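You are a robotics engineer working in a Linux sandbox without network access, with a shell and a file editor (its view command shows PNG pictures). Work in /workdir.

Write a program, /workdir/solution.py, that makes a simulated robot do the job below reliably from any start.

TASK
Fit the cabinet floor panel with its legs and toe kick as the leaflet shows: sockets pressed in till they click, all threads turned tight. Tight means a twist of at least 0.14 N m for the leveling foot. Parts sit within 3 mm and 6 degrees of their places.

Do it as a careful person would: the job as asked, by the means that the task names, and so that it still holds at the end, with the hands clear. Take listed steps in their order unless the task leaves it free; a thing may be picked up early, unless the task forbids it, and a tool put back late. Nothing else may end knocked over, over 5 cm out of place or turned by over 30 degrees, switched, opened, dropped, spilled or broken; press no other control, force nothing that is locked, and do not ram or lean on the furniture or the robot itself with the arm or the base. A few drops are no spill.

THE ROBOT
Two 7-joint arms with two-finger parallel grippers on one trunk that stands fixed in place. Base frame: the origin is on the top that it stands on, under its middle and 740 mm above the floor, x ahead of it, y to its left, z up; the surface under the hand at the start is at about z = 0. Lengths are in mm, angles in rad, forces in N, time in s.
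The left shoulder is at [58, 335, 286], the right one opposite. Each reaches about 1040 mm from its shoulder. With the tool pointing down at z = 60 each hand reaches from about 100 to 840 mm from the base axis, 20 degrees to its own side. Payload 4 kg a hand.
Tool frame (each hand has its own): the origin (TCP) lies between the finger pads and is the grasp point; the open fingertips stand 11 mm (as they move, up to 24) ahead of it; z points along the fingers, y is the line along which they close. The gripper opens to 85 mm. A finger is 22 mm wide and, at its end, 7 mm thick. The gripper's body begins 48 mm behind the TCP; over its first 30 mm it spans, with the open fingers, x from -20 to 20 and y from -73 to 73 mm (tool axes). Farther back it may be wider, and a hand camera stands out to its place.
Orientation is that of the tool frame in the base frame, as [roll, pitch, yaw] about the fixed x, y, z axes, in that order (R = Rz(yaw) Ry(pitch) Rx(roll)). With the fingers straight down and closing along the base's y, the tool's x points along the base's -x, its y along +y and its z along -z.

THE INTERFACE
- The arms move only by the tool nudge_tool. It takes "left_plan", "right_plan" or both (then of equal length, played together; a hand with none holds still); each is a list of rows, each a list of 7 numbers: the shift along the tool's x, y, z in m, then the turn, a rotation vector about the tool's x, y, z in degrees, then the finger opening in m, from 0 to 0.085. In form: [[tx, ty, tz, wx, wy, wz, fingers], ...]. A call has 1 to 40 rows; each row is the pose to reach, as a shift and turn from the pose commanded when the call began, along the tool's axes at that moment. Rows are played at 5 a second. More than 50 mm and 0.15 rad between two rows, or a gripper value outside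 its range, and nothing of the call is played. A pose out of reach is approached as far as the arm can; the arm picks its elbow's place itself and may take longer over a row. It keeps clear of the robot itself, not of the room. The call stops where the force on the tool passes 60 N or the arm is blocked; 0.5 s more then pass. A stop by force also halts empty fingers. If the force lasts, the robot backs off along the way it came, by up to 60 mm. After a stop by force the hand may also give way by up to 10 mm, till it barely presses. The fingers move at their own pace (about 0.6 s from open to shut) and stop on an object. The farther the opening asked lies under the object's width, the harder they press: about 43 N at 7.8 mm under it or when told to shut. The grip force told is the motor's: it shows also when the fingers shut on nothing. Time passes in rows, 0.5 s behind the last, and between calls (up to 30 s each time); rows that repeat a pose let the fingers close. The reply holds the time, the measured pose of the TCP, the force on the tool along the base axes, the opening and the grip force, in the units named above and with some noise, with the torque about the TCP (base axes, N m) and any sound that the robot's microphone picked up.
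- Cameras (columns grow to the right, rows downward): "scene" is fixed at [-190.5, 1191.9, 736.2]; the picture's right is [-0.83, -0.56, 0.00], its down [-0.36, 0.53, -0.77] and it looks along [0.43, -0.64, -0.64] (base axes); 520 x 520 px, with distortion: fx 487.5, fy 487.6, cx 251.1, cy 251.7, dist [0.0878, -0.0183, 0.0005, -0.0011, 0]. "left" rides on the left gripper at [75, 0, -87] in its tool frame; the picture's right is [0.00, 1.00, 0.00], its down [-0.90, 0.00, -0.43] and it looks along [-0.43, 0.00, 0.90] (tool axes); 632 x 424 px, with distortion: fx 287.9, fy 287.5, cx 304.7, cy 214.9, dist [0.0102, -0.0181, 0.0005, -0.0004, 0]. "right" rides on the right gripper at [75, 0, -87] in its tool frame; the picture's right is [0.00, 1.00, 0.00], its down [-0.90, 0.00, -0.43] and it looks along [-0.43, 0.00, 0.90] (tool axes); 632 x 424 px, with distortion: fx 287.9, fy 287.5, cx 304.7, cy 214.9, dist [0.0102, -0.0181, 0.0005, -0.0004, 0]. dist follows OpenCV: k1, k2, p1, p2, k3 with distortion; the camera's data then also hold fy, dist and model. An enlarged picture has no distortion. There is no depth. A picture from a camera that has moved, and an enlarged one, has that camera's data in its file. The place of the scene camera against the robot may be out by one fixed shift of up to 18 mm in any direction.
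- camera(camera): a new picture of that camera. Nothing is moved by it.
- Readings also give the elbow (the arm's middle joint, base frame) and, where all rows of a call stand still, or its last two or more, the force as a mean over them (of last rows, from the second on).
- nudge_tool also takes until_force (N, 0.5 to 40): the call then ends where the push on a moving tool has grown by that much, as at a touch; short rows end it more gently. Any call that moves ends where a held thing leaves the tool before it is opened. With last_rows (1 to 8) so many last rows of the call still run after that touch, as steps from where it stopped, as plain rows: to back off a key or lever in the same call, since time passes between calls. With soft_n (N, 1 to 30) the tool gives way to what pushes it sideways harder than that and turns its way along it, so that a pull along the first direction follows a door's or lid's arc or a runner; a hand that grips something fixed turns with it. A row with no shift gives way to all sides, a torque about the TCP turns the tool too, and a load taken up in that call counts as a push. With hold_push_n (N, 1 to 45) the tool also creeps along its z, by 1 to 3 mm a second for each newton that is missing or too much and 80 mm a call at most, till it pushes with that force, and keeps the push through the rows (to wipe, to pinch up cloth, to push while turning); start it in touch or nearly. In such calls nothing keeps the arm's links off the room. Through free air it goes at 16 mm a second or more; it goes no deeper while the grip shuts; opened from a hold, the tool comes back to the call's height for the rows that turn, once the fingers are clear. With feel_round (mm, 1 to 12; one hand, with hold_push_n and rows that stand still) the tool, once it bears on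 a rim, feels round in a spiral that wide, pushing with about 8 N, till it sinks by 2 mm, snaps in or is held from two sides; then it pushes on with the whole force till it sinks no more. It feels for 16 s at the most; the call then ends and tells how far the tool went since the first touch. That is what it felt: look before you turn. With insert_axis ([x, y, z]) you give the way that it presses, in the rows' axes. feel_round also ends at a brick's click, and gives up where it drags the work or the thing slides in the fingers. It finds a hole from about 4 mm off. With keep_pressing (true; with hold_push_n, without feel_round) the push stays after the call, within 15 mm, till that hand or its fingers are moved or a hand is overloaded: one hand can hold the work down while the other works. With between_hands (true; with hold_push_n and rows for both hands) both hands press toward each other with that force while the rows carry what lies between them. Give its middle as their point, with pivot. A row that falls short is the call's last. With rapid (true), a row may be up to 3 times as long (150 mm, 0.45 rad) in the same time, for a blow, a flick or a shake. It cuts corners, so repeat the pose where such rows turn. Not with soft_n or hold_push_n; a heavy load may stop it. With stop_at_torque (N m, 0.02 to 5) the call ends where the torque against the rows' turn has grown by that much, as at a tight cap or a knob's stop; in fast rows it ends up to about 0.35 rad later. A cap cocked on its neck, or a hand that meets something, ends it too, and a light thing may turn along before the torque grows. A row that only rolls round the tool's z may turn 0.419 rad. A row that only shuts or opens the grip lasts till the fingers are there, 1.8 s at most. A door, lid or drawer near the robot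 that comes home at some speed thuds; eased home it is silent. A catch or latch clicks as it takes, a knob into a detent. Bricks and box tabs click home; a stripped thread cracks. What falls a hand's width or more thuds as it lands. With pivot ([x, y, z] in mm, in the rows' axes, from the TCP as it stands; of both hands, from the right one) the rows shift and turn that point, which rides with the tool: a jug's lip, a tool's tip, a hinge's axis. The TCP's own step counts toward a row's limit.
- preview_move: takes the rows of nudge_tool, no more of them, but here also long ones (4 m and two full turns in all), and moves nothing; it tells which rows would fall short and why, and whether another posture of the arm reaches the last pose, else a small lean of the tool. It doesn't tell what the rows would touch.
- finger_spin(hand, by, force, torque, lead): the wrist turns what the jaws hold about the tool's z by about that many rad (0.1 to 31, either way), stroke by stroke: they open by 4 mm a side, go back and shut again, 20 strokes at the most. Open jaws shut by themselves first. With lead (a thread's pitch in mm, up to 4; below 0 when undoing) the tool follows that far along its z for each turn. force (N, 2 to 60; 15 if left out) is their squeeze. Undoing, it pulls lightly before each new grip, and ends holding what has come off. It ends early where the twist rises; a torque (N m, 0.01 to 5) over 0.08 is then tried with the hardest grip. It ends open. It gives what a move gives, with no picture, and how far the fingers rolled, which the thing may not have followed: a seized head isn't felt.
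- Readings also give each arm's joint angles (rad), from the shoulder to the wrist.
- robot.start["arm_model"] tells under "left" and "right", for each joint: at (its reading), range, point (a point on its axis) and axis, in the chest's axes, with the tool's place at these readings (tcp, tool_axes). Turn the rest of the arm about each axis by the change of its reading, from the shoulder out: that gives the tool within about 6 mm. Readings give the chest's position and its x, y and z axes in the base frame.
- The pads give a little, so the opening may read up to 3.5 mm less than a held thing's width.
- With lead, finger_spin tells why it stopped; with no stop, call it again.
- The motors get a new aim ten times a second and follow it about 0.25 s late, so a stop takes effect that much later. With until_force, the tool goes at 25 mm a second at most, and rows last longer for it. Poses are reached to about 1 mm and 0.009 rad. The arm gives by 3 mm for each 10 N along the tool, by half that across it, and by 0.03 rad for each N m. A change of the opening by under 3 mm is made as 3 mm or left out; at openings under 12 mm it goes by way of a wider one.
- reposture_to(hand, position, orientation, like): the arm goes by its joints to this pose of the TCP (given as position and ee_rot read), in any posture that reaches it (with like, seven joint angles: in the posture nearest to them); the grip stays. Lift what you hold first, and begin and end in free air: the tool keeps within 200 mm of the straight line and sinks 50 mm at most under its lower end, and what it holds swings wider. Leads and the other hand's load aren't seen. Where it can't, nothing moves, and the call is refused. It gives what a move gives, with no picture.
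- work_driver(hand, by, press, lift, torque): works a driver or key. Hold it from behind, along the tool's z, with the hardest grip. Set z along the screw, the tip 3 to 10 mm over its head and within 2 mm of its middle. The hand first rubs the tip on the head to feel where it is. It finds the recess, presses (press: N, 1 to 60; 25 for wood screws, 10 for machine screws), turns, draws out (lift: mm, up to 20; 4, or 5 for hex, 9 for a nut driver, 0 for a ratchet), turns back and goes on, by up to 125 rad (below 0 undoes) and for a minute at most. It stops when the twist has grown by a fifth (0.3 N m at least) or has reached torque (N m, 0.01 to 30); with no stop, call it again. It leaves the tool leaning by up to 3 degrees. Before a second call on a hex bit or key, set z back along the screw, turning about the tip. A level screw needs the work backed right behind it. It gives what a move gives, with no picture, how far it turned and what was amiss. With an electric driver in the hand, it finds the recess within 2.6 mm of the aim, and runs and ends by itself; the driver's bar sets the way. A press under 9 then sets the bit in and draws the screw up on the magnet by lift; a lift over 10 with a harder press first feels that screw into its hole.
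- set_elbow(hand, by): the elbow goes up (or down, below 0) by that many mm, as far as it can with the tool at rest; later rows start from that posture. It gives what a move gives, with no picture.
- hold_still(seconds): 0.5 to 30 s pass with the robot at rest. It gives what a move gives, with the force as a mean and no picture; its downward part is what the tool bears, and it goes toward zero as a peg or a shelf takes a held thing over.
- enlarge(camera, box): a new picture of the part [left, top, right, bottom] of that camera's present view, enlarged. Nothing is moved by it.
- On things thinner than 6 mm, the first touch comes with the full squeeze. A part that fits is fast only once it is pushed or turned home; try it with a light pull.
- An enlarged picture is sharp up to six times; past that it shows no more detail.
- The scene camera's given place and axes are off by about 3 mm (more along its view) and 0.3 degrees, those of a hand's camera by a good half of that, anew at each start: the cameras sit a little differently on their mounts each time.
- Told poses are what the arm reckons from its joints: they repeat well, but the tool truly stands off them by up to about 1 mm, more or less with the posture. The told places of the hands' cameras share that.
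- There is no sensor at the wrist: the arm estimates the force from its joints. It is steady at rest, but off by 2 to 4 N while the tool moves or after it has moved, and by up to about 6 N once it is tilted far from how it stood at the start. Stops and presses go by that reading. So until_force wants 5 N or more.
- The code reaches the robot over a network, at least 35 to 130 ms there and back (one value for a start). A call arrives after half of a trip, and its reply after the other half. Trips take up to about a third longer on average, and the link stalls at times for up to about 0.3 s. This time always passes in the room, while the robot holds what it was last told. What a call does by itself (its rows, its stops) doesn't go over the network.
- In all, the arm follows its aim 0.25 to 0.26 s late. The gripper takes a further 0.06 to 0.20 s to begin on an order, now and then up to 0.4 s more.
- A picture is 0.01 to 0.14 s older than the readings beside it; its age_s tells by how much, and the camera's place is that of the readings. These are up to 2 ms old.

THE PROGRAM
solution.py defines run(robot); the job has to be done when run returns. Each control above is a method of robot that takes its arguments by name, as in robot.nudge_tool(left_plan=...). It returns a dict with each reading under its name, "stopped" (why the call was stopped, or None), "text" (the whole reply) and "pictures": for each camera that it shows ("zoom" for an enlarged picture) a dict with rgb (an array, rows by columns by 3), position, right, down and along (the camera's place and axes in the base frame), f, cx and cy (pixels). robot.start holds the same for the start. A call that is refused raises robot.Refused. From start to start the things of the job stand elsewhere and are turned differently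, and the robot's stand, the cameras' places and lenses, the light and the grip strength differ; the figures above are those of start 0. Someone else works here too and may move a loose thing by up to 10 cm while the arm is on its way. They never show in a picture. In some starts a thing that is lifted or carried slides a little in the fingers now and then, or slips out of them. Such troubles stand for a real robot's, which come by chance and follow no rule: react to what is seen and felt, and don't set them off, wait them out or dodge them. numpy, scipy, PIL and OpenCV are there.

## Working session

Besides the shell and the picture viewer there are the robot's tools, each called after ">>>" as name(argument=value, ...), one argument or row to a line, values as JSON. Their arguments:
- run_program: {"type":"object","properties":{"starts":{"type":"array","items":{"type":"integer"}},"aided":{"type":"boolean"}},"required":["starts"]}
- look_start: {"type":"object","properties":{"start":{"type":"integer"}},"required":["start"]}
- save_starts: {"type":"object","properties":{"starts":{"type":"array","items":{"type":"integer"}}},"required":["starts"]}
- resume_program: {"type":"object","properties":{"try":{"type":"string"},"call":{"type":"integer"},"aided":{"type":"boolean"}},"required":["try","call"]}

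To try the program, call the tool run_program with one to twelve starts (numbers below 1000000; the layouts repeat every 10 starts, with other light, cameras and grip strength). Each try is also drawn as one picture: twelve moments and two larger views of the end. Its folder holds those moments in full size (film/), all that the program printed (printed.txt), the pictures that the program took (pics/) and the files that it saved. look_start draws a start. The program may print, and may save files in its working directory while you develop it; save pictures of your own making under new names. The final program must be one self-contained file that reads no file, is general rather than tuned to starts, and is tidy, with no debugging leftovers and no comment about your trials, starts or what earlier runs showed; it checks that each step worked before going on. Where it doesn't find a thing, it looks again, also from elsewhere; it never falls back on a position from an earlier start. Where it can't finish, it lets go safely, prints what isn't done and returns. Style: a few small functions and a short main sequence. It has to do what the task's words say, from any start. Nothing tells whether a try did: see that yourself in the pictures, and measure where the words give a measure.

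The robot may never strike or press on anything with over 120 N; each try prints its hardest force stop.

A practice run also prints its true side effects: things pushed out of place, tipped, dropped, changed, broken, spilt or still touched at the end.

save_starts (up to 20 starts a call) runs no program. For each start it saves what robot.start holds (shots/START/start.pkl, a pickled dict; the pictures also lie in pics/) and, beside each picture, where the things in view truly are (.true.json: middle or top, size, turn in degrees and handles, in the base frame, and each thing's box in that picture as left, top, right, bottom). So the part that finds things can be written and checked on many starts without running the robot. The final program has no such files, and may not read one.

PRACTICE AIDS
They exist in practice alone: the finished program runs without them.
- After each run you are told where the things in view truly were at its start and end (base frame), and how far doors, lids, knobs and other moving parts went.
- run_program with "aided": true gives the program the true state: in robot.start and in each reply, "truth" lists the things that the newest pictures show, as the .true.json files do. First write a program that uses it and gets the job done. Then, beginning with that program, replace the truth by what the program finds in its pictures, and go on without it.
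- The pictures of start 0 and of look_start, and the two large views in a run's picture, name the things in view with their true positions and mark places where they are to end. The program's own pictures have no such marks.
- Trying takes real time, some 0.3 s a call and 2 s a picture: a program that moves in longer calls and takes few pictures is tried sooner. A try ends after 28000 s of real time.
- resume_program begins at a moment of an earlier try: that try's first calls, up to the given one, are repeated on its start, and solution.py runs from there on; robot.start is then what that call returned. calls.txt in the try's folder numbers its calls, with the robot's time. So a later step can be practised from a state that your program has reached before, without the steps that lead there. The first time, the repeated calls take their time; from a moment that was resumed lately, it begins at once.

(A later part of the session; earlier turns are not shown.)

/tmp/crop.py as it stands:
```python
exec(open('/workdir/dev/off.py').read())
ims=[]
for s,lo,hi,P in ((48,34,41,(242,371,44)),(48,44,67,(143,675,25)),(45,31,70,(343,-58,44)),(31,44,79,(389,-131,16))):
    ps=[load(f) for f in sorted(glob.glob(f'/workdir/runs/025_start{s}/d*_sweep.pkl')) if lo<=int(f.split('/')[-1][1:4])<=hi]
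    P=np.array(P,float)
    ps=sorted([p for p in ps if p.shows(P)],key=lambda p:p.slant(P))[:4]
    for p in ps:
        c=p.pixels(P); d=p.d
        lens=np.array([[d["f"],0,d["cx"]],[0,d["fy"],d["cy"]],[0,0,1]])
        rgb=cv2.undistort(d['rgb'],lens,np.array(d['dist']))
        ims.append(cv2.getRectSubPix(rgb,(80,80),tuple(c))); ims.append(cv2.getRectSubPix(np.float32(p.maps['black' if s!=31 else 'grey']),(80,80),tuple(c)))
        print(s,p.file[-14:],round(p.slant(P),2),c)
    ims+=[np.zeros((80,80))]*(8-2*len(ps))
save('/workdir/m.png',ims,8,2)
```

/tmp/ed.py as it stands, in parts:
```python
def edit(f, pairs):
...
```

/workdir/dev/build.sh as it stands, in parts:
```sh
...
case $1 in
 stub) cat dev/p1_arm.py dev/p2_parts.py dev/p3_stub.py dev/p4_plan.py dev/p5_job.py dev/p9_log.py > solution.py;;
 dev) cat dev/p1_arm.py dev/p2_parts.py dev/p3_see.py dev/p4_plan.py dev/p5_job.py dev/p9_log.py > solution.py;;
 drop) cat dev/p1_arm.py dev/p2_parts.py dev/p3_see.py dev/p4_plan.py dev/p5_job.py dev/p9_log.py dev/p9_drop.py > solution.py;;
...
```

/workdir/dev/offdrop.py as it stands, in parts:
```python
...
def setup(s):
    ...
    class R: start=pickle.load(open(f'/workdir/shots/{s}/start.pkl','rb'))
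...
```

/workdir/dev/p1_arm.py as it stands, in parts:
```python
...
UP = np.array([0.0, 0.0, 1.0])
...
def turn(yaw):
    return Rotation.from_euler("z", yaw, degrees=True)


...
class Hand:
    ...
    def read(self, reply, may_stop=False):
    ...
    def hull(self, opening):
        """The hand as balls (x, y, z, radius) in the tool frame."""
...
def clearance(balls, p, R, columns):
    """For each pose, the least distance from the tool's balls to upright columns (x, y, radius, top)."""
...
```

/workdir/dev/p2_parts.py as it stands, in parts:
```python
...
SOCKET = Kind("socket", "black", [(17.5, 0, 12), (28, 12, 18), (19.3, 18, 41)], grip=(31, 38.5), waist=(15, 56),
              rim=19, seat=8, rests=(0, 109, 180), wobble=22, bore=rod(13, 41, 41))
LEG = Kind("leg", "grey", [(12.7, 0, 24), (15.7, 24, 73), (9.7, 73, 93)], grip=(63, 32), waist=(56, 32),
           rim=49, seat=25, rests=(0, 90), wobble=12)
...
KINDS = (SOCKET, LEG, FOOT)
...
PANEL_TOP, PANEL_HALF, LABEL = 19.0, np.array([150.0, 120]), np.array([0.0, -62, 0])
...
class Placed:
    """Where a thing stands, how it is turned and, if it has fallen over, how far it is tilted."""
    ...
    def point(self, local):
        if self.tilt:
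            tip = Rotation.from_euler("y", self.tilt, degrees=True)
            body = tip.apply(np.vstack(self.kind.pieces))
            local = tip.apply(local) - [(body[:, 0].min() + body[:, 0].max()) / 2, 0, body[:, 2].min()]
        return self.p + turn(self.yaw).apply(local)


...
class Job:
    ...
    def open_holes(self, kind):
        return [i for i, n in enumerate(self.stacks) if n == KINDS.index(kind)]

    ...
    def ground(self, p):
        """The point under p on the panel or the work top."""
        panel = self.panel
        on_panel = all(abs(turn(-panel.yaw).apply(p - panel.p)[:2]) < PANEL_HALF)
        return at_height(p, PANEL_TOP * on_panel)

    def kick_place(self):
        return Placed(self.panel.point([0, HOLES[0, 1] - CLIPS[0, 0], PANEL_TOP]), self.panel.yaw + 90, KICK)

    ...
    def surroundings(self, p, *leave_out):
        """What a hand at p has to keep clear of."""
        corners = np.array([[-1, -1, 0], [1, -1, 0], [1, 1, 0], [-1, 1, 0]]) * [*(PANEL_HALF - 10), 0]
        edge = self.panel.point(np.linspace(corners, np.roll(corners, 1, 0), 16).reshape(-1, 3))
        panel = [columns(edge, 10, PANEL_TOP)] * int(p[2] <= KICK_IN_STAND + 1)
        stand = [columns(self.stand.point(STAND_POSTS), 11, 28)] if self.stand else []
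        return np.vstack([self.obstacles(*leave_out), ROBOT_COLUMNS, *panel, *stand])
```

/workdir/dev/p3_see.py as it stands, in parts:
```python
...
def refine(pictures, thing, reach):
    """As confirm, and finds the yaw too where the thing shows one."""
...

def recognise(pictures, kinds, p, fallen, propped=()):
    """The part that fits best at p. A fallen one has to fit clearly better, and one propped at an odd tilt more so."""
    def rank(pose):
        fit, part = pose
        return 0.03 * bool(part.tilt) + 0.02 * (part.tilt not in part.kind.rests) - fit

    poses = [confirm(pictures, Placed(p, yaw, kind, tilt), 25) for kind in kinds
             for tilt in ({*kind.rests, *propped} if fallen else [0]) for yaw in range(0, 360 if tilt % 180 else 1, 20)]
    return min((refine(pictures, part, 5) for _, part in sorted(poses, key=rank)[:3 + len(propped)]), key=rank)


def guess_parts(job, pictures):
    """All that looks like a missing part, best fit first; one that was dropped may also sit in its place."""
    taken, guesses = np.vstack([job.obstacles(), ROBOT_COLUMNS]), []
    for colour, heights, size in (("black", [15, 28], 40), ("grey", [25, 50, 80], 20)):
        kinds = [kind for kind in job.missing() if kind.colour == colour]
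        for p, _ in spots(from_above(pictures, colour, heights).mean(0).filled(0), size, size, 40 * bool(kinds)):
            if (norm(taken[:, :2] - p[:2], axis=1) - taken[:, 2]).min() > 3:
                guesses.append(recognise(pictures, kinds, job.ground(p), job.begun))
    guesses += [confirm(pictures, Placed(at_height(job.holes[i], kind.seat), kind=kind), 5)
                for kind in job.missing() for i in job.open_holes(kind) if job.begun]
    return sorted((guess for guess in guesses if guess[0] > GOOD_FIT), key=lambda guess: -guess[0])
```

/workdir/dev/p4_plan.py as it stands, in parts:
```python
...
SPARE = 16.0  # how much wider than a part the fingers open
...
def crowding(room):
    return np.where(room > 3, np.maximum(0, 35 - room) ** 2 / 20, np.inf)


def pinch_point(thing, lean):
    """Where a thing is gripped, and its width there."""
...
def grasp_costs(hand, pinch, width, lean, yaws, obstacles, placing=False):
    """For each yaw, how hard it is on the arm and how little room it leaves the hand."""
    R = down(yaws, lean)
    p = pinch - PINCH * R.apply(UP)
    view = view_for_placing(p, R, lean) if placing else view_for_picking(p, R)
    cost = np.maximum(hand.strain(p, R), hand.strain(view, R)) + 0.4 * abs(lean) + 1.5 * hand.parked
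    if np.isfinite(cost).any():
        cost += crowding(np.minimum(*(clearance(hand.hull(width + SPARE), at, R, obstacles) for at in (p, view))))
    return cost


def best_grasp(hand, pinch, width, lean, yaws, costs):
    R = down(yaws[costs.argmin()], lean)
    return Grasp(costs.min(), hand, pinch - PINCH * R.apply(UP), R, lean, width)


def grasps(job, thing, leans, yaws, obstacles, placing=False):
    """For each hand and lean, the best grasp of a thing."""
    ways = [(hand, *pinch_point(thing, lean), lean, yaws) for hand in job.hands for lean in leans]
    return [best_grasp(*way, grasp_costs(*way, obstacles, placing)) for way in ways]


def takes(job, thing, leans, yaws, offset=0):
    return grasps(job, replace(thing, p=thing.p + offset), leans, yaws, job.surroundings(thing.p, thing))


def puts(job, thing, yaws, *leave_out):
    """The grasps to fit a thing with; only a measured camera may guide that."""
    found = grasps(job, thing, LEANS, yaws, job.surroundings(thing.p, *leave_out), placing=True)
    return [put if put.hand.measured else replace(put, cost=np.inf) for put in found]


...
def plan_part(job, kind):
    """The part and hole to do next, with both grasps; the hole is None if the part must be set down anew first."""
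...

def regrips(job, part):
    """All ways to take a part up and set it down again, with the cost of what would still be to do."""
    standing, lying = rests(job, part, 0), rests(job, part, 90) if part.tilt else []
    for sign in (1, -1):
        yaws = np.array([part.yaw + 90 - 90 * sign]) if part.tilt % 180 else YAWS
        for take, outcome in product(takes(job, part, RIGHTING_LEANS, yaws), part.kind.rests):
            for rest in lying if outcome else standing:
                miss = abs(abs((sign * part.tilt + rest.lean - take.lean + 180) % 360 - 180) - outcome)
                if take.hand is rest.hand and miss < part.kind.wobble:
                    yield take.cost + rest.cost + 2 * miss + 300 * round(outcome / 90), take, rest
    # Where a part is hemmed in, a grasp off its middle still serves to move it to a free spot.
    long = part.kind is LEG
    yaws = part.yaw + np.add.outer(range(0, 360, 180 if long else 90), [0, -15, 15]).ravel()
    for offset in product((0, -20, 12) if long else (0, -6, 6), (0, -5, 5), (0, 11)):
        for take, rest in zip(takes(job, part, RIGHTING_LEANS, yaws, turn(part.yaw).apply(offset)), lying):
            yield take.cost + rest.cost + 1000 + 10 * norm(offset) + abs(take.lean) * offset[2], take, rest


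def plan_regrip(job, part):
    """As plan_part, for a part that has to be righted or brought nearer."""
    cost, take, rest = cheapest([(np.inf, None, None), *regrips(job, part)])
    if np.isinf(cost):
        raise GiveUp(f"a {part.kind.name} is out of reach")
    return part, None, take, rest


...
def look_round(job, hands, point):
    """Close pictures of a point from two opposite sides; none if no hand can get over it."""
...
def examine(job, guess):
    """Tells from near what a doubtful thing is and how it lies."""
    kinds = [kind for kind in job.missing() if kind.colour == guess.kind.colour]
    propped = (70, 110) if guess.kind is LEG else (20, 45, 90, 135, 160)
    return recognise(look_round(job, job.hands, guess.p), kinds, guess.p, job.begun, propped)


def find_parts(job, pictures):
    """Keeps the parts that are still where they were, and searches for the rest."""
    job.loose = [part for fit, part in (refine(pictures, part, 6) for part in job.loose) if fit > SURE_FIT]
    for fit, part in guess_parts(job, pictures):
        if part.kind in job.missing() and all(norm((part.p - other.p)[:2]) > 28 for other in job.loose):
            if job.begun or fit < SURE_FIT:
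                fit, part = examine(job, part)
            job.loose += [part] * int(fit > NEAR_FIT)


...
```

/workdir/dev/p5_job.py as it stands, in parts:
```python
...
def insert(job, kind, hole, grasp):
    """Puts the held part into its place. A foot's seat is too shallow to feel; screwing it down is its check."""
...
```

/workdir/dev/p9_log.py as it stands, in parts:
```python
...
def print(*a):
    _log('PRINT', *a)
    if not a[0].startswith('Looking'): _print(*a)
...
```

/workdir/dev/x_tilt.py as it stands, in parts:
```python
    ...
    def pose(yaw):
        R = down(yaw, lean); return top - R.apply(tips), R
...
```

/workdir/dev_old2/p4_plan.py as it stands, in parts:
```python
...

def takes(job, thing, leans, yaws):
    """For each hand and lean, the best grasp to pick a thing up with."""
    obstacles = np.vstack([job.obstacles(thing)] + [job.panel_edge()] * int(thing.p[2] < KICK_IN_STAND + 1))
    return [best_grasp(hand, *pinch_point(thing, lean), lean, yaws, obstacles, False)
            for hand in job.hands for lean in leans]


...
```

```bash
cd /workdir; ls runs/025_start38 | grep -v pkl; for f in runs/02[1-5]*/printed.txt runs/01*/printed.txt; do awk -v f=$f '/plan_part|plan_kick/{n++; last=$2" "$3} /slipped/{print f, "pick#" n, $1, last}' $f; done 2>/dev/null | cut -c1-90; echo; for d in runs/0*; do grep -H "left the tool" $d/moves.txt 2>/dev/null| sed -E 's/ +/ /g; s/ F\[.*//' | cut -c1-130; done
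```

```text
calls.txt
film.png
log.txt
moves.txt
printed.txt
solution.py
runs/022_start31/printed.txt pick#1 RETRY 68r] plan_part
runs/022_start34/printed.txt pick#10 RETRY 305r] plan_part
runs/025_start31/printed.txt pick# Looking 
runs/025_start34/printed.txt pick# Looking 
runs/025_start45/printed.txt pick# Looking 
runs/025_start48/printed.txt pick# Looking 
runs/025_start49/printed.txt pick# Looking 

runs/021_start20/moves.txt: 648.5 l move<screw_stroke<tighten p[335.2 433.6 158.4]
runs/021_start20/moves.txt: 814.4 l move<screw_stroke<tighten p[186.2 638.9 156.7]
runs/021_start23/moves.txt: 510.4 l move<screw_stroke<tighten p[295. 80.8 158.9]
runs/021_start23/moves.txt: 831.9 r move<screw_stroke<tighten p[ 301.4 -129.3 157.8]
runs/021_start23/moves.txt: 998.8 l move<screw_stroke<tighten p[438.2 85.2 155.5]
runs/022_start31/moves.txt: 120.4 l jump<go_round<travel<insert p[300.7 36.9 201.1]
runs/022_start34/moves.txt: 381.4 r jump<go_round<travel<insert p[ 432.7 -247.5 160.7]
runs/023_start40/moves.txt: 508.5 l move<ease_off<screw_down p[336. 433.1 157.4]
runs/023_start40/moves.txt: 520.0 l move<ease_off<screw_down p[335.4 433.1 158.9]
runs/023_start40/moves.txt: 670.2 l move<ease_off<screw_down p[329.7 642.9 154.9]
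runs/023_start40/moves.txt: 845.6 l move<ease_off<screw_down p[187. 640.5 157.1]
runs/023_start40/moves.txt: 1029.0 l move<ease_off<screw_down p[208.2 426.1 158.4]
runs/023_start43/moves.txt: 524.1 l move<ease_off<screw_down p[299.7 80.6 159.3]
runs/023_start43/moves.txt: 825.2 r move<ease_off<screw_down p[ 301.5 -129.7 158.6]
runs/023_start43/moves.txt: 984.4 l move<ease_off<screw_down p[442.1 82. 156.1]
runs/025_start31/moves.txt: 361.1 l jump<go_round<travel<insert<fit_part p[402.5 -26.6 222.6]
runs/025_start34/moves.txt: 372.3 l move<go_round<travel<fit_kick p[348.4 174.7 239.2]
runs/025_start34/moves.txt: 811.4 r move<ease_off<stroke<screw_down p[279.8 56.2 155.6]
runs/025_start34/moves.txt: 980.6 r move<ease_off<stroke<screw_down p[ 444.7 -139.1 155.2]
runs/025_start34/moves.txt: 987.6 r move<ease_off<stroke<screw_down p[ 446.1 -138. 155.3]
runs/025_start34/moves.txt: 1164.6 r move<ease_off<stroke<screw_down p[ 303.3 -154.7 156.5]
runs/025_start38/moves.txt: 564.7 l move<ease_off<stroke<screw_down p[377.6 270.2 156.1]
runs/025_start38/moves.txt: 570.9 l move<ease_off<stroke<screw_down p[378.8 269.9 155.4]
runs/025_start38/moves.txt: 736.9 l move<ease_off<stroke<screw_down p[387.5 480.4 154.8]
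runs/025_start38/moves.txt: 743.2 l move<ease_off<stroke<screw_down p[387.7 479.7 154.8]
runs/025_start38/moves.txt: 913.0 l move<ease_off<stroke<screw_down p[246.5 485.8 159. ]
runs/025_start38/moves.txt: 918.4 l move<ease_off<stroke<screw_down p[246.6 486.4 158. ]
runs/025_start41/moves.txt: 591.5 l move<ease_off<stroke<screw_down p[423.5 194.9 155.3]
runs/025_start41/moves.txt: 766.3 l move<ease_off<stroke<screw_down p[414.7 -15.6 155.1]
runs/025_start41/moves.txt: 773.3 l move<ease_off<stroke<screw_down p[415.4 -14.9 155.3]
runs/025_start41/moves.txt: 943.6 l move<ease_off<stroke<screw_down p[271.3 -8.3 155. ]
runs/025_start41/moves.txt: 1121.3 l move<ease_off<stroke<screw_down p[280.5 199.6 160.3]
runs/025_start41/moves.txt: 1127.9 l move<ease_off<stroke<screw_down p[280.8 199.1 158.6]
runs/025_start42/moves.txt: 705.2 r move<ease_off<stroke<screw_down p[252.1 100.2 158.2]
runs/025_start42/moves.txt: 878.5 r move<ease_off<stroke<screw_down p[ 250.3 -110.5 157.7]
runs/025_start42/moves.txt: 884.5 r move<ease_off<stroke<screw_down p[ 250.4 -109.4 156.3]
runs/025_start44/moves.txt: 584.3 r move<ease_off<stroke<screw_down p[ 443.5 -138.2 154.7]
runs/025_start44/moves.txt: 749.2 r move<ease_off<stroke<screw_down p[ 301.8 -156. 156.9]
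runs/025_start44/moves.txt: 755.5 r move<ease_off<stroke<screw_down p[ 304.4 -154. 155. ]
runs/025_start44/moves.txt: 925.7 r move<ease_off<stroke<screw_down p[277.7 52.5 158.2]
runs/025_start44/moves.txt: 932.2 r move<ease_off<stroke<screw_down p[278.2 54.1 154.4]
runs/025_start44/moves.txt: 1107.7 l move<ease_off<stroke<screw_down p[418.1 71.8 155.4]
runs/025_start45/moves.txt: 174.3 l jump<go_round<travel<insert<fit_part p[541.5 307.5 199.8]
runs/025_start46/moves.txt: 531.5 l move<ease_off<stroke<screw_down p[405.8 91. 155.1]
runs/025_start46/moves.txt: 716.6 l move<ease_off<stroke<screw_down p[411.8 300.4 155.1]
runs/025_start46/moves.txt: 898.1 r move<ease_off<stroke<screw_down p[262.9 93.8 158. ]
runs/025_start46/moves.txt: 904.6 r move<ease_off<stroke<screw_down p[263. 94.9 155. ]
runs/025_start46/moves.txt: 1079.6 l move<ease_off<stroke<screw_down p[268.6 303.3 161.2]
runs/025_start46/moves.txt: 1085.2 l move<ease_off<stroke<screw_down p[268.8 302.6 160.9]
runs/025_start47/moves.txt: 520.7 l move<ease_off<stroke<screw_down p[393.2 271.7 155.7]
runs/025_start47/moves.txt: 526.7 l move<ease_off<stroke<screw_down p[393.7 271.7 155.9]
runs/025_start47/moves.txt: 689.7 l move<ease_off<stroke<screw_down p[396.8 61.2 155.4]
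runs/025_start47/moves.txt: 696.4 l move<ease_off<stroke<screw_down p[398. 60.7 155.2]
runs/025_start47/moves.txt: 866.6 l move<ease_off<stroke<screw_down p[251. 267.8 161.1]
runs/025_start47/moves.txt: 872.8 l move<ease_off<stroke<screw_down p[251. 267.2 159.5]
runs/025_start47/moves.txt: 1033.4 l move<ease_off<stroke<screw_down p[253.4 58.8 157.6]
runs/025_start47/moves.txt: 1039.0 l move<ease_off<stroke<screw_down p[253.9 58.8 156.3]
runs/025_start48/moves.txt: 290.9 l jump<go_round<travel<insert<fit_part p[306.3 349. 203.4]
runs/025_start49/moves.txt: 317.1 r move<pick<fit_part<next_step p[ 95.9 -84.1 145.3]
runs/025_start49/moves.txt: 602.1 l move<ease_off<stroke<screw_down p[445.8 76. 155. ]
runs/025_start49/moves.txt: 608.8 l move<ease_off<stroke<screw_down p[447.1 75.9 155.3]
runs/025_start49/moves.txt: 786.5 r move<ease_off<stroke<screw_down p[303.8 85.5 158.3]
runs/025_start49/moves.txt: 793.4 r move<ease_off<stroke<screw_down p[303.6 85.3 155.3]
runs/025_start49/moves.txt: 958.6 r move<ease_off<stroke<screw_down p[ 435.3 -132.5 155.2]
runs/025_start49/moves.txt: 965.6 r move<ease_off<stroke<screw_down p[ 434.9 -133. 155.2]
runs/025_start49/moves.txt: 1140.3 r move<ease_off<stroke<screw_down p[ 291.4 -125.2 158.1]
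runs/025_start50/moves.txt: 399.7 l move<ease_off<stroke<screw_down p[329.2 643.4 166.5]
runs/025_start50/moves.txt: 520.3 l move<ease_off<stroke<screw_down p[330.8 644.2 155.2]
runs/025_start50/moves.txt: 688.3 l move<ease_off<stroke<screw_down p[336.2 433.8 157.6]
runs/025_start50/moves.txt: 693.7 l move<ease_off<stroke<screw_down p[335.2 433.6 157.6]
runs/025_start50/moves.txt: 863.5 l move<ease_off<stroke<screw_down p[187.5 640.5 156.5]
runs/025_start50/moves.txt: 1047.7 l move<ease_off<stroke<screw_down p[207.1 425.4 158.5]
runs/025_start50/moves.txt: 1058.3 l move<ease_off<stroke<screw_down p[207.9 425.6 159.5]
runs/026_start30/moves.txt: 216.2 l move<pick<fit_part<next_step p[227.7 903.6 113. ]
runs/026_start30/moves.txt: 1039.2 l move<ease_off<stroke<screw_down p[330.5 429.3 178.8]
runs/026_start30/moves.txt: 1051.2 l move<ease_off<stroke<screw_down p[331.1 429.6 178. ]
runs/026_start30/moves.txt: 1623.0 l move<ease_off<stroke<screw_down p[184.1 641.2 156.2]
runs/026_start30/moves.txt: 3149.0 l move<ease_off<stroke<screw_down p[327.3 647.2 154.6]
runs/026_start30/moves.txt: 3172.2 l jump<go_round<travel<insert<fit_part p[ 86.4 597.5 200.5]
runs/026_start31/moves.txt: 1146.1 l move<pick<fit_kick<next_step p[348.5 274.4 158. ]
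runs/026_start32/moves.txt: 1123.1 r move<ease_off<stroke<screw_down p[ 390.4 -115.6 155.1]
runs/026_start32/moves.txt: 1128.9 r move<ease_off<stroke<screw_down p[ 391.3 -115.3 155.1]
runs/026_start33/moves.txt: 1468.4 l move<ease_off<stroke<screw_down p[436. 86.2 158.4]
runs/026_start33/moves.txt: 2129.5 r move<ease_off<stroke<screw_down p[ 300.7 -127.2 156.8]
runs/026_start33/moves.txt: 2135.6 r move<ease_off<stroke<screw_down p[ 300.9 -127.3 158.2]
runs/026_start36/moves.txt: 1072.4 l move<ease_off<stroke<screw_down p[406.3 91.1 155.4]
runs/026_start36/moves.txt: 1079.1 l move<ease_off<stroke<screw_down p[407.3 90.5 155.5]
runs/026_start37/moves.txt: 826.7 l move<ease_off<stroke<screw_down p[394.8 274.1 155.5]
runs/026_start37/moves.txt: 832.9 l move<ease_off<stroke<screw_down p[395.2 273.7 155.5]
runs/026_start37/moves.txt: 1091.2 r move<ease_off<stroke<screw_down p[254.5 61.9 155.3]
runs/026_start37/moves.txt: 1098.0 r move<ease_off<stroke<screw_down p[255. 61.9 155.6]
runs/026_start37/moves.txt: 1274.9 r move<ease_off<stroke<screw_down p[397.9 64.1 156.7]
runs/026_start37/moves.txt: 1281.8 r move<ease_off<stroke<screw_down p[397.6 63.3 156.8]
runs/026_start37/moves.txt: 1457.3 l move<ease_off<stroke<screw_down p[252.9 269.2 161.8]
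runs/026_start37/moves.txt: 1463.6 l move<ease_off<stroke<screw_down p[252.5 269.1 160. ]
runs/026_start45/moves.txt: 775.0 r jump<go_round<travel<insert<insert p[ 317.9 -224.5 188.3]
runs/026_start45/moves.txt: 1454.1 l jump<jump<go_round<travel<set_down p[154.5 144.1 203.8]
runs/026_start48/moves.txt: 173.6 l jump<go_round<travel<insert<fit_part p[249. 636.2 182. ]
runs/027_start30/moves.txt: 1245.6 l move<ease_off<stroke<screw_down p[327.1 642.7 154.6]
runs/027_start30/moves.txt: 1464.0 l move<pick<pick<fit_part p[245.7 839.4 106.2]
runs/027_start30/moves.txt: 2025.0 l move<ease_off<stroke<screw_down p[204.8 424.5 160.3]
runs/027_start30/moves.txt: 2034.5 l move<ease_off<stroke<screw_down p[204.7 423.6 160.1]
runs/027_start30/moves.txt: 2044.7 l move<ease_off<stroke<screw_down p[205.4 425. 160.3]
runs/027_start30/moves.txt: 2062.8 l move<ease_off<stroke<screw_down p[204.2 435.9 160.5]
runs/027_start30/moves.txt: 2068.3 l move<ease_off<stroke<screw_down p[190.9 443. 160.9]
runs/027_start31/moves.txt: 1040.9 l move<pick<pick<fit_kick p[349.3 274.7 157.5]
runs/027_start31/moves.txt: 1099.3 l move<pick<pick<fit_kick p[345.4 396.7 132.8]
runs/027_start31/moves.txt: 1301.5 l jump<go_round<travel<set_down<fit_part p[283.3 -82.3 237.5]
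runs/027_start31/moves.txt: 1742.6 l move<ease_off<stroke<screw_down p[422.1 195.7 155.2]
runs/027_start31/moves.txt: 1748.6 l move<ease_off<stroke<screw_down p[423.6 193.8 156.7]
runs/027_start31/moves.txt: 1909.9 l move<ease_off<stroke<screw_down p[278.7 199. 161.1]
runs/027_start31/moves.txt: 1916.0 l move<ease_off<stroke<screw_down p[279.5 198.6 158.7]
runs/027_start31/moves.txt: 2090.8 l move<ease_off<stroke<screw_down p[415.7 -14.8 155.5]
runs/027_start31/moves.txt: 2097.6 l move<ease_off<stroke<screw_down p[414.3 -15.7 155.3]
runs/027_start31/moves.txt: 2255.5 l move<ease_off<stroke<screw_down p[271.5 -10.4 155.4]
runs/027_start32/moves.txt: 961.7 r move<ease_off<stroke<screw_down p[ 390.5 -111.8 155.1]
runs/027_start32/moves.txt: 968.2 r move<ease_off<stroke<screw_down p[ 389.5 -111.4 154.8]
runs/027_start32/moves.txt: 1140.6 r move<ease_off<stroke<screw_down p[ 248.4 -111.5 156.6]
runs/027_start32/moves.txt: 1147.0 r move<ease_off<stroke<screw_down p[ 248. -111.4 158.9]
runs/027_start32/moves.txt: 1631.6 r move<ease_off<stroke<screw_down p[253.5 99.7 155.6]
runs/027_start32/moves.txt: 1818.0 l move<ease_off<stroke<screw_down p[395.7 98.3 155.3]
runs/027_start33/moves.txt: 476.3 r jump<go_round<travel<insert<insert p[ 437.4 -116.7 172.7]
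runs/027_start36/moves.txt: 1038.2 l move<ease_off<stroke<screw_down p[406.8 90.6 155.6]
runs/027_start36/moves.txt: 1212.9 l move<ease_off<stroke<screw_down p[412.2 301.8 155.2]
runs/027_start36/moves.txt: 1219.0 l move<ease_off<stroke<screw_down p[411.6 301.1 155.6]
runs/027_start36/moves.txt: 1463.8 l move<ease_off<stroke<screw_down p[264.3 94.6 156.7]
runs/027_start36/moves.txt: 2073.3 l move<ease_off<stroke<screw_down p[271.6 302.7 160.4]
runs/027_start36/moves.txt: 2079.5 l move<ease_off<stroke<screw_down p[270.7 301.9 159.4]
runs/027_start37/moves.txt: 270.4 l move<pick<pick<fit_part p[254.6 498.2 114.2]
runs/027_start39/moves.txt: 1023.8 l move<ease_off<stroke<screw_down p[447.5 78.8 155. ]
runs/027_start39/moves.txt: 1657.1 r move<ease_off<stroke<screw_down p[328.9 92.4 155.4]
runs/027_start39/moves.txt: 2021.9 r move<ease_off<stroke<screw_down p[499.8 -77.2 155.9]
runs/027_start39/moves.txt: 2022.5 r stroke<screw_down p[499.7 -77.1 156.1]
runs/027_start39/moves.txt: 2031.0 r move<ease_off<stroke<screw_down p[500.6 -78.3 156.5]
runs/027_start39/moves.txt: 2040.7 r move<ease_off<stroke<screw_down p[502.7 -79. 157.4]
runs/027_start45/moves.txt: 1323.1 r move<ease_off<stroke<screw_down p[272.7 43.1 155.4]
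runs/027_start45/moves.txt: 1329.0 r move<ease_off<stroke<screw_down p[272.6 43.2 155.3]
runs/027_start45/moves.txt: 1491.8 r move<ease_off<stroke<screw_down p[ 416.1 -168.1 155.4]
runs/027_start45/moves.txt: 1663.8 r move<ease_off<stroke<screw_down p[ 273.5 -167.7 158.8]
runs/027_start45/moves.txt: 1669.9 r move<ease_off<stroke<screw_down p[ 274.3 -167.7 157.2]
runs/027_start45/moves.txt: 1845.9 l move<ease_off<stroke<screw_down p[415.4 42.8 160.1]
runs/027_start45/moves.txt: 1852.4 l move<ease_off<stroke<screw_down p[415.2 42.9 155.5]
```

```bash
cd /workdir/dev; cat offdrop.py plotcase.py; sed -n 1,40p off.py; for s in 33 34; do grep -E "examine|truth|measure|find_kick|plan_part" ../runs/027_start$s/log.txt | tail -5 | cut -c1-170; done
```

```text
import sys,os,copy; sys.path.insert(0,'/workdir/dev')
exec(open('/workdir/dev/off.py').read().replace("'p3_see')","'p3_see','p4_plan','p5_job')"))
_g = lambda g: f'{g.hand.name[0]} {bearing(g.R.apply([0, 1, 0])) - 90:.0f}/{g.lean} c{g.cost:.0f}'
def setup(s):
    c=f'/workdir/dev/layout{s}.pkl'
    class R: start=pickle.load(open(f'/workdir/shots/{s}/start.pkl','rb'))
    job=Job([Hand(R,'right'),Hand(R,'left')])
    if not os.path.exists(c):
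        ps=[load(f) for f in sorted(glob.glob(RUNS[s]+'/d*_survey.pkl'))[:8]]
        update_panel(job,ps); k=find_kick(ps)
        T={(t['name'],tuple(t['centre'])):t for p in ps for t in p.truth}.values()
        pickle.dump((job.holes,job.leaflets,k.p,k.yaw,[(t['name'],bottom(t)) for t in T if t['name'] in NAMES]),open(c,'wb'))
    job.holes,job.leaflets,kp,ky,parts=pickle.load(open(c,'rb'))
    job.kick=Placed(kp,ky+90,KICK); job.loose=[Placed(at_height(p,0),0,NAMES[n]) for n,p in parts]
    for h in job.hands: h.measured=norm((h.raised(job.panel.p, down(0), 240) - job.panel.p)[:2]) < 170
    job.homes=[o.p for o in job.loose]; job.stand=job.kick
    return job
def outcome(part,take,rest):
    Rp=turn(part.yaw)*Rotation.from_euler('y',part.tilt,degrees=True)
    ax=(rest.R*take.R.inv()*Rp).apply(UP); t=np.degrees(np.arccos(np.clip(ax[2],-1,1)))
    pinch=rest.p+PINCH*rest.R.apply(UP)
    return t,Placed(job.ground(pinch),bearing(ax),part.kind,min(part.kind.rests,key=lambda s:abs(s-t)))
def free(job,part):
    ob=job.surroundings(part.p)
    pts=np.array([part.point([0,0,z]) for r,b,t in part.kind.steps for z in(b+3,t-3)]); rs=np.repeat([r for r,b,t in part.kind.steps],2)
    if part.kind is not LEG or not part.tilt: pts=part.p[None]; rs=np.array([max(rs)])
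    return (norm(ob[:,None,:2]-pts[:,:2],axis=-1)-ob[:,2:3]-rs).min()
if __name__=='__main__':
  for s in map(int,sys.argv[1].split(',')):
    rng=np.random.default_rng(s); job=setup(s)
    for kind in KINDS:
        if kind is FOOT: job.kick=job.kick_place(); job.kick_fitted=True
        for i in range(4):
            part,hole,a,b=plan_part(job,kind); job.loose.remove(part)
            if hole is None: hole=job.open_holes(kind)[0]
            keep=list(job.loose)
            for k in range(int(sys.argv[2])):
                for _ in range(200):
                    f=rng.random(); p=job.ground(part.p*(1-f)+job.holes[hole]*f+rng.normal(0,55,3))
                    q=Placed(p,rng.uniform(0,360),kind,rng.choice({SOCKET:[0,109,109,180],LEG:[90],FOOT:[0,66,66,180]}[kind]))
                    if free(job,q)>0: break
                line=f'{s} {kind.name}{i} {q.p[:2].round()} z{q.p[2]:.0f} y{q.yaw:.0f} t{q.tilt} gap{free(job,q):.0f}:'; job.loose.append(q); t0=time.time(); import pickle; case=pickle.dumps(([(o.p,o.yaw,KINDS.index(o.kind),o.tilt) for o in job.loose],list(job.stacks),s,job.kick_fitted))
                try:
                    for n in range(7):
                        if q.tilt==0:
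                            others=[o for o in job.loose if o.kind is kind and o is not q]
                            way=[best_pair(takes(job,q,LEANS,YAWS),puts(job,Placed(at_height(job.holes[j],kind.seat),kind=kind),YAWS,j))[0] for j in job.open_holes(kind)]
                            if np.isfinite(min(way)): break
                        thing,_,take,rest=plan_regrip(job,q)
                        t,new=outcome(thing,take,rest); job.loose.remove(thing); job.loose.append(new)
                        line+=f" [{'' if thing is q else 'NB '}{'OFF ' if norm(take.p+PINCH*take.R.apply(UP)-pinch_point(thing,take.lean)[0])>1 else ''}{_g(take)} > {_g(rest)} t{t:.0f}]"
                        if thing is q: q=new
                    else: line+=' LOOP'
                except GiveUp: line+=' GIVEUP'
                print(line,f'{time.time()-t0:.0f}s',flush=True)
                if line.endswith(('LOOP','GIVEUP')): open(f'/tmp/case_{s}_{kind.name}{i}_{k}.pkl','wb').write(case)
                job.loose=list(keep)
            job.stacks[hole]+=1
import sys; files=sys.argv[1:]; sys.argv=['x']; __name__='m'
exec(open('/workdir/dev/offdrop.py').read())
def case(f):
    loose,stacks,s,kf=pickle.load(open(f,'rb')); job=setup(s)
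    job.loose=[Placed(p,y,KINDS[k],t) for p,y,k,t in loose]; job.stacks=stacks
    if kf: job.kick=job.kick_place(); job.kick_fitted=True
    return job
def draw(job,q,W=400,sc=0.8):
    im=np.full((int(W*sc),int(W*sc),3),255,np.uint8)
    px=lambda p:(int((q.p[1]+W/2-p[1])*sc),int((q.p[0]+W/2-p[0])*sc))
    for x,y,r,t in job.surroundings(np.zeros(3),q):
        cv2.circle(im,px((x,y)),max(1,int(r*sc)),(0,0,0) if t<50 else (255,0,0) if t<100 else (0,0,255),1)
    for piece in q.kind.pieces: cv2.fillConvexPoly(im,cv2.convexHull(np.int32([px(p) for p in q.point(piece)])),(0,160,0))
    return im
if files:
    ims=[]
    for f in files:
        job=case(f); im=draw(job,job.loose[-1]); cv2.putText(im,f[10:-4]+f' t{job.loose[-1].tilt}',(3,12),0,0.45,(255,0,255)); ims.append(im)
    save('/workdir/m.png',ims,4)
"""offline harness"""
import sys,glob,pickle,time,types,re
sys.path.insert(0,'/workdir/dev')
src=''.join(open(f'/workdir/dev/{p}.py').read() for p in ('p1_arm','p2_parts','p3_see'))
exec(compile(src,'sol','exec'))
np.set_printoptions(precision=2,suppress=True,linewidth=200)
NAMES={'leg socket':SOCKET,'cabinet leg':LEG,'leveling foot':FOOT}
RUNS=sorted(glob.glob('/workdir/runs/022_*'))+['/workdir/runs/'+r for r in('021_start20','021_start23','021_start28','020_start3')]
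def load(f,shift=None):
    d=pickle.load(open(f,'rb'))
    h=types.SimpleNamespace(name=d['hand'],p=d['tcp'],R=Rotation.from_matrix(d['R']),gap=d['gap'],load=d.get('load'),camera_shift=(shift or {}).get(d['hand'],d.get('shift',np.zeros(3))),measured=d['hand'] in (shift or {}))
    h.robot=types.SimpleNamespace(camera=lambda camera:{'pictures':{camera:d}})
    pic=Picture(h); pic.d=d; pic.hand=h; pic.truth=d.get('truth',[]); pic.file=f
    return pic
def bottom(t): return np.array([*t['centre'][:2],t['foot_top_z'][0]],float)
def kick_of(t): return Placed(bottom(t)-turn(t['yaw']).apply([0,24.3,0]),t['yaw'],KICK)
def save(name,ims,cols,sc=1):
    ims=[(np.dstack([i]*3)*255).clip(0,255).astype(np.uint8) if i.ndim==2 else (i*255).clip(0,255).astype(np.uint8) if i.dtype!=np.uint8 else i for i in ims]
    if sc!=1: ims=[cv2.resize(i,None,fx=sc,fy=sc,interpolation=cv2.INTER_AREA if sc<1 else cv2.INTER_NEAREST) for i in ims]
    H=max(i.shape[0] for i in ims)+2;W=max(i.shape[1] for i in ims)+2
    o=np.full((H*((len(ims)+cols-1)//cols),W*cols,3),90,np.uint8)
    for k,i in enumerate(ims): o[H*(k//cols):H*(k//cols)+i.shape[0],W*(k%cols):W*(k%cols)+i.shape[1]]=i
    cv2.imwrite(name,o[...,::-1])
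[641] plan_part leg[ 540.6 -335.    -0. ] right yaw -165 lean 0 cost 0.1 -> 1 [ 300.  -129.1  100. ] right yaw -135 lean 0 cost 0.0
[662] plan_part leg[ 453.3 -226.9   -0. ] right yaw -135 lean 0 cost 0.3 -> 0 [294.   81.7 100. ] right yaw -120 lean 0 cost 0.0
[676] truth after drop [('cabinet leg', [330, -100, 35], 90)]
[718] find_kick toe kick[350.1 176.1   3. ] yaw 90.5 tilt 0
[743] examine d090 0.86 leg[ 300.5 -128.1   19. ]
[563] examine d062 0.44 leg[ 411.9 -980.4    0. ] yaw 93.0 tilt 90
[584] examine d064 0.49 leg[526.6 160.7  -0. ]
[606] examine d066 0.38 leg[ 446.7 -613.4   -0. ] yaw 84.0 tilt 90
[639] find_kick toe kick[343.7 175.    3. ] yaw 90.0 tilt 0
[661] examine d076 0.65 leg[289.4 135.3   0. ] yaw 4.0 tilt 90
```

```bash
cd /workdir; cat dev/crop.py | head -20; python dev/crop.py 027 33:89,90 34:75,76 48:67,68; grep -E "guess_parts" runs/027_start33/log.txt | tail -1 | cut -c1-400
```

```text
# crop.py run name start:n,n,... : crops around the tilted part
exec(open('/workdir/dev/off.py').read())
ims=[]
for a in sys.argv[2:]:
    s,ns=a.split(':')
    for n in map(int,ns.split(',')):
        f=glob.glob(f'/workdir/runs/{sys.argv[1]}_start{s}/d{n:03d}_*')[0]; p=load(f)
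        ts=sorted([t for t in p.truth if t['name'] in NAMES or t['name']=='toe kick'],key=lambda t:(t['tilt']<5,norm(p.hand.p[:2]-t['centre'][:2])))
        t=ts[0]; c=p.pixels(np.array(t['centre']))
        print(s,n,t['name'],t['centre'],t['yaw'],t['tilt'],t['foot_top_z'])
        w=400 if t['name']=='toe kick' else 140
        ims.append(cv2.resize(cv2.getRectSubPix(p.d['rgb'],(w,w),tuple(map(float,c))),(280,280),interpolation=cv2.INTER_CUBIC))
save('/workdir/m.png',ims,4)
33 89 cabinet leg [330.0, -100.0, 35.0] 56.0 90 [13.0, 57.0]
33 90 cabinet leg [330.0, -100.0, 35.0] 56.0 90 [13.0, 57.0]
34 75 cabinet leg [290.0, 137.0, 16.0] -86.0 90 [-6.0, 38.0]
34 76 cabinet leg [290.0, 137.0, 16.0] -86.0 90 [-6.0, 38.0]
48 67 cabinet leg [493.0, 288.0, 16.0] -175.0 90 [-7.0, 38.0]
48 68 cabinet leg [493.0, 288.0, 16.0] -175.0 90 [-7.0, 38.0]
[718] guess_parts d088 0.79 leg[ 299.9 -131.2   19. ], 0.77 leg[329.7 -99.8  19. ] yaw 145.0 tilt 90, 0.63 leg[518.3  30.2  -0. ] yaw 266.0 tilt 90, 0.56 leg[773.  771.8  -0. ] yaw 172.5 tilt 90, 0.55 leg[ 409.3 -758.4   -0. ] yaw 268.0 tilt 90, 0.53 leg[ 725.7 -331.1   -0. ] yaw 273.0 tilt 90
```

View /workdir/m.png

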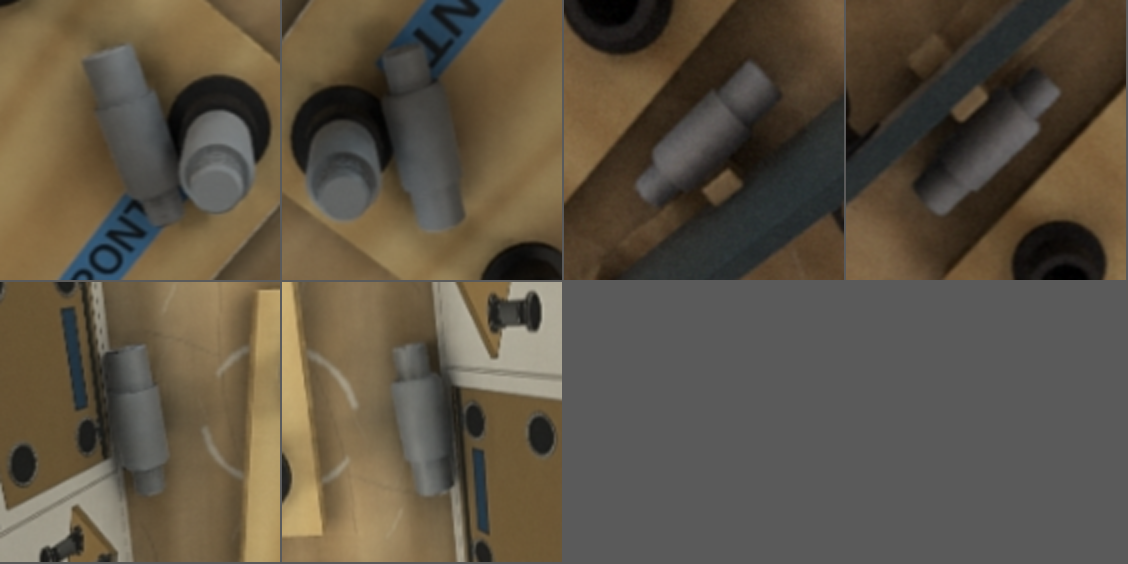

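```bash
cd /workdir; rm -rf dev_old4; cp -r dev dev_old4; cat dev/ed.py; cd dev; cat > /tmp/e1.py <<'EOF'
import sys; sys.path.insert(0,'/workdir/dev')
from ed import edit
edit('p2_parts.py',[
('''    def kick_place(self):''','''    def vacant(self, p):
        """Whether no known part is at p."""
        fitted = [hole for hole, n in zip(self.holes, self.stacks) if n and p[2] < PANEL_TOP + 1]
        return all(norm((p - other)[:2]) > 28 for other in fitted + [part.p for part in self.loose])

    def kick_place(self):'''),
])
edit('p3_see.py',[
('def recognise(pictures, kinds, p, fallen, propped=()):','def recognise(job, pictures, kinds, p, propped=()):'),
('''for tilt in ({*kind.rests, *propped} if fallen else [0]) for yaw in range(0, 360 if tilt % 180 else 1, 20)]
    return min((refine(pictures, part, 5) for _, part in sorted(poses, key=rank)[:3 + len(propped)]), key=rank)''',
'''for tilt in ({*kind.rests, *propped} if job.begun else [0])
             for yaw in range(0, 360 if tilt % 180 else 1, 20)]
    likely = sorted((pose for pose in poses if job.vacant(pose[1].p)), key=rank)[:3 + len(propped)]
    return min((refine(pictures, part, 5) for _, part in likely), key=rank, default=(0, None))'''),
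('recognise(pictures, kinds, job.ground(p), job.begun)','recognise(job, pictures, kinds, job.ground(p))'),
])
edit('p4_plan.py',[
('''    if np.isfinite(cost).any():
        cost += crowding(np.minimum(*(clearance(hand.hull(width + SPARE), at, R, obstacles) for at in (p, view))))
''','''    fine, hull = np.isfinite(cost), hand.hull(width + SPARE)
    if fine.any():
        rooms = [clearance(hull, at, R[fine], obstacles) for at in np.linspace(p[fine], view[fine], 5)]
        cost[fine] += crowding(np.min(rooms, axis=0))
'''),
(('def takes(job, thing','def puts('),'''def takes(job, thing, leans, yaws):
    return grasps(job, thing, leans, yaws, job.surroundings(thing.p, thing))


'''),
(('    # Where a part is hemmed in','def plan_regrip'),'''    # Where a part is hemmed in, a poorer grip still serves to move it to a free spot.
    obstacles = job.surroundings(part.p, part)
    for (offset, turns, width), rest in product(makeshift_grips(part.kind), lying):
        pinch = pinch_point(part, 0)[0] + turn(part.yaw).apply(offset)
        way = rest.hand, pinch, width, rest.lean, part.yaw + turns.ravel()
        take = best_grasp(*way, grasp_costs(*way, obstacles))
        yield take.cost + rest.cost + 1000 + 10 * norm(offset) + abs(take.lean) * offset[2], take, rest


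'''),
('def regrips(job, part):','''def makeshift_grips(kind):
    """Grips off a fallen part's middle, as offset, turns of the hand and width; a leg's shoulders give one too."""
    turns = np.add.outer(range(0, 360, 90), [0, -15, 15])
    if kind is LEG:
        return [((along, 0, 0), turns[::2], kind.girth) for along in (0, -20, 12)] + [((-7.5, 0, 14.5), turns[1::2, 0], 49)]
    return [(offset, turns, kind.girth) for offset in product((0, -6, 6), (0, -5, 5), (0, 11))]


def regrips(job, part):'''),
('recognise(look_round(job, job.hands, guess.p), kinds, guess.p, job.begun, propped)','recognise(job, look_round(job, job.hands, guess.p), kinds, guess.p, propped)'),
('all(norm((part.p - other.p)[:2]) > 28 for other in job.loose)','job.vacant(part.p)'),
])
EOF
python /tmp/e1.py; cat > offleg.py <<'EOF'
# legs rolled against something
import sys; args=sys.argv[1:]; sys.argv=['x']; __name__='m'
exec(open('/workdir/dev/offdrop.py').read())
for s in map(int,args[0].split(',')):
    rng=np.random.default_rng(s); job=setup(s)
    job.loose=[o for o in job.loose if o.kind is not SOCKET]; job.stacks=[1]*4
    for i in range(4):
        part,hole,a,b=plan_part(job,LEG); job.loose.remove(part); keep=list(job.loose)
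        if hole is None: hole=job.open_holes(LEG)[0]
        for k in range(int(args[1])):
            for _ in range(5000):
                f=rng.random(); p=job.ground(part.p*(1-f)+job.holes[hole]*f+rng.normal(0,80,3))
                q=Placed(p,rng.uniform(0,360),LEG,90)
                ob=job.surroundings(q.p); pts=q.point(np.outer([8,20,30,40,50,60,70,85],UP)); rs=np.array([12.7,12.7,*[15.7]*5,9.7])
                d=(norm(ob[:,None,:2]-pts[:,:2],axis=-1)-ob[:,2:3]-rs).min(0)
                if -3<d.min()<1 and d[3:6].min()<2: break
            line=f'{s} leg{i} {q.p[:2].round()} z{q.p[2]:.0f} y{q.yaw:.0f}:'; job.loose.append(q); t0=time.time()
            case=pickle.dumps(([(o.p,o.yaw,KINDS.index(o.kind),o.tilt) for o in job.loose],list(job.stacks),s,job.kick_fitted))
            try:
                _,_,take,rest=plan_regrip(job,q); line+=f' w{take.width} c{take.cost:.0f} lean{take.lean} > {rest.lean}'
            except GiveUp: line+=' GIVEUP'; open(f'/tmp/case_{s}_leg{i}_{k}.pkl','wb').write(case)
            print(line,f'{time.time()-t0:.0f}s',flush=True); job.loose=list(keep)
        job.stacks[hole]+=1
EOF
rm -f /tmp/case_*; export OMP_NUM_THREADS=1; (timeout 550 python offleg.py 0,1,2,3,4 1 > /tmp/a.txt 2>&1 & timeout 550 python offleg.py 5,6,7,8,9 1 > /tmp/b.txt 2>&1; wait); cat /tmp/a.txt /tmp/b.txt
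```

```text
def edit(f, pairs):
    f='/workdir/dev/'+f
    s = open(f).read()
    for a, b in pairs:
        if isinstance(a, tuple):
            i = s.index(a[0]); j = s.index(a[1], i) if a[1] else len(s)
            s = s[:i] + b + s[j:]
        else:
            assert s.count(a) == 1, (f, a, s.count(a))
            s = s.replace(a, b)
    open(f, 'w').write(s)
0 leg0 [429. 202.] z0 y217: w32 c44 lean0 > 0 4s
0 leg1 [367. 407.] z19 y35: w32 c40 lean0 > 0 5s
0 leg2 [121. 482.] z0 y268: w49 c45 lean-30 > -30 5s
0 leg3 [111. 372.] z0 y107: w32 c64 lean-40 > -40 5s
1 leg0 [ 451. -108.] z0 y9: w32 c53 lean10 > 10 8s
1 leg1 [482. -69.] z0 y86: w49 c57 lean0 > 0 8s
1 leg2 [315. 179.] z19 y58: w49 c5 lean0 > 0 8s
1 leg3 [251. 164.] z19 y112: w49 c24 lean0 > 0 8s
2 leg0 [ 375. -372.] z0 y67: w49 c29 lean0 > 0 8s
2 leg1 [76. 23.] z0 y92: w49 c58 lean-20 > -20 8s
2 leg2 [206. -82.] z19 y21: w49 c32 lean0 > 0 10s
2 leg3 [455.   4.] z0 y81: w49 c37 lean0 > 0 10s
3 leg0 [ 302. -167.] z19 y169: w49 c13 lean0 > 0 9s
3 leg1 [199. 154.] z0 y152: w32 c55 lean-20 > -20 9s
3 leg2 [ 491. -223.] z0 y272: w49 c54 lean-10 > -10 10s
3 leg3 [ 341. -107.] z19 y315: w32 c54 lean-10 > -10 10s
4 leg0 [ 425. -260.] z0 y296: w49 c50 lean0 > 0 7s
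4 leg1 [ 342. -126.] z19 y281: w49 c20 lean0 > 0 7s
4 leg2 [221. -63.] z0 y103: w49 c33 lean0 > 0 7s
4 leg3 [212.  26.] z0 y285: w49 c38 lean0 > 0 7s
5 leg0 [ 389. -413.] z0 y0: w32 c50 lean0 > 0 7s
5 leg1 [ 232. -358.] z0 y94: GIVEUP 8s
5 leg2 [ 316. -181.] z19 y86: w49 c17 lean0 > 0 8s
5 leg3 [ 192. -141.] z0 y110: w49 c29 lean0 > 0 8s
6 leg0 [274.  54.] z19 y22: w49 c8 lean0 > 0 7s
6 leg1 [315. 314.] z19 y256: w49 c51 lean0 > 0 8s
6 leg2 [211.  40.] z0 y169: w32 c29 lean0 > 0 8s
6 leg3 [274.  55.] z19 y193: w49 c24 lean-10 > -10 9s
7 leg0 [211.  75.] z19 y96: w32 c47 lean0 > 0 4s
7 leg1 [352. 289.] z19 y231: w32 c50 lean0 > 0 5s
7 leg2 [391.  19.] z19 y7: w49 c11 lean0 > 0 5s
7 leg3 [298. 267.] z19 y109: w49 c20 lean0 > 0 6s
8 leg0 [189. 217.] z0 y162: w49 c18 lean0 > 0 4s
8 leg1 [457. 106.] z0 y55: w49 c41 lean0 > 0 4s
8 leg2 [491. 139.] z0 y19: GIVEUP 5s
8 leg3 [413. 206.] z0 y194: w49 c30 lean0 > 0 5s
9 leg0 [ 330. -148.] z19 y236: w49 c6 lean0 > 0 6s
9 leg1 [ 435. -193.] z0 y171: w49 c39 lean0 > 0 7s
9 leg2 [ 311. -163.] z19 y42: w49 c25 lean-10 > -10 7s
9 leg3 [ 334. -131.] z19 y257: w49 c34 lean10 > 10 8s
```

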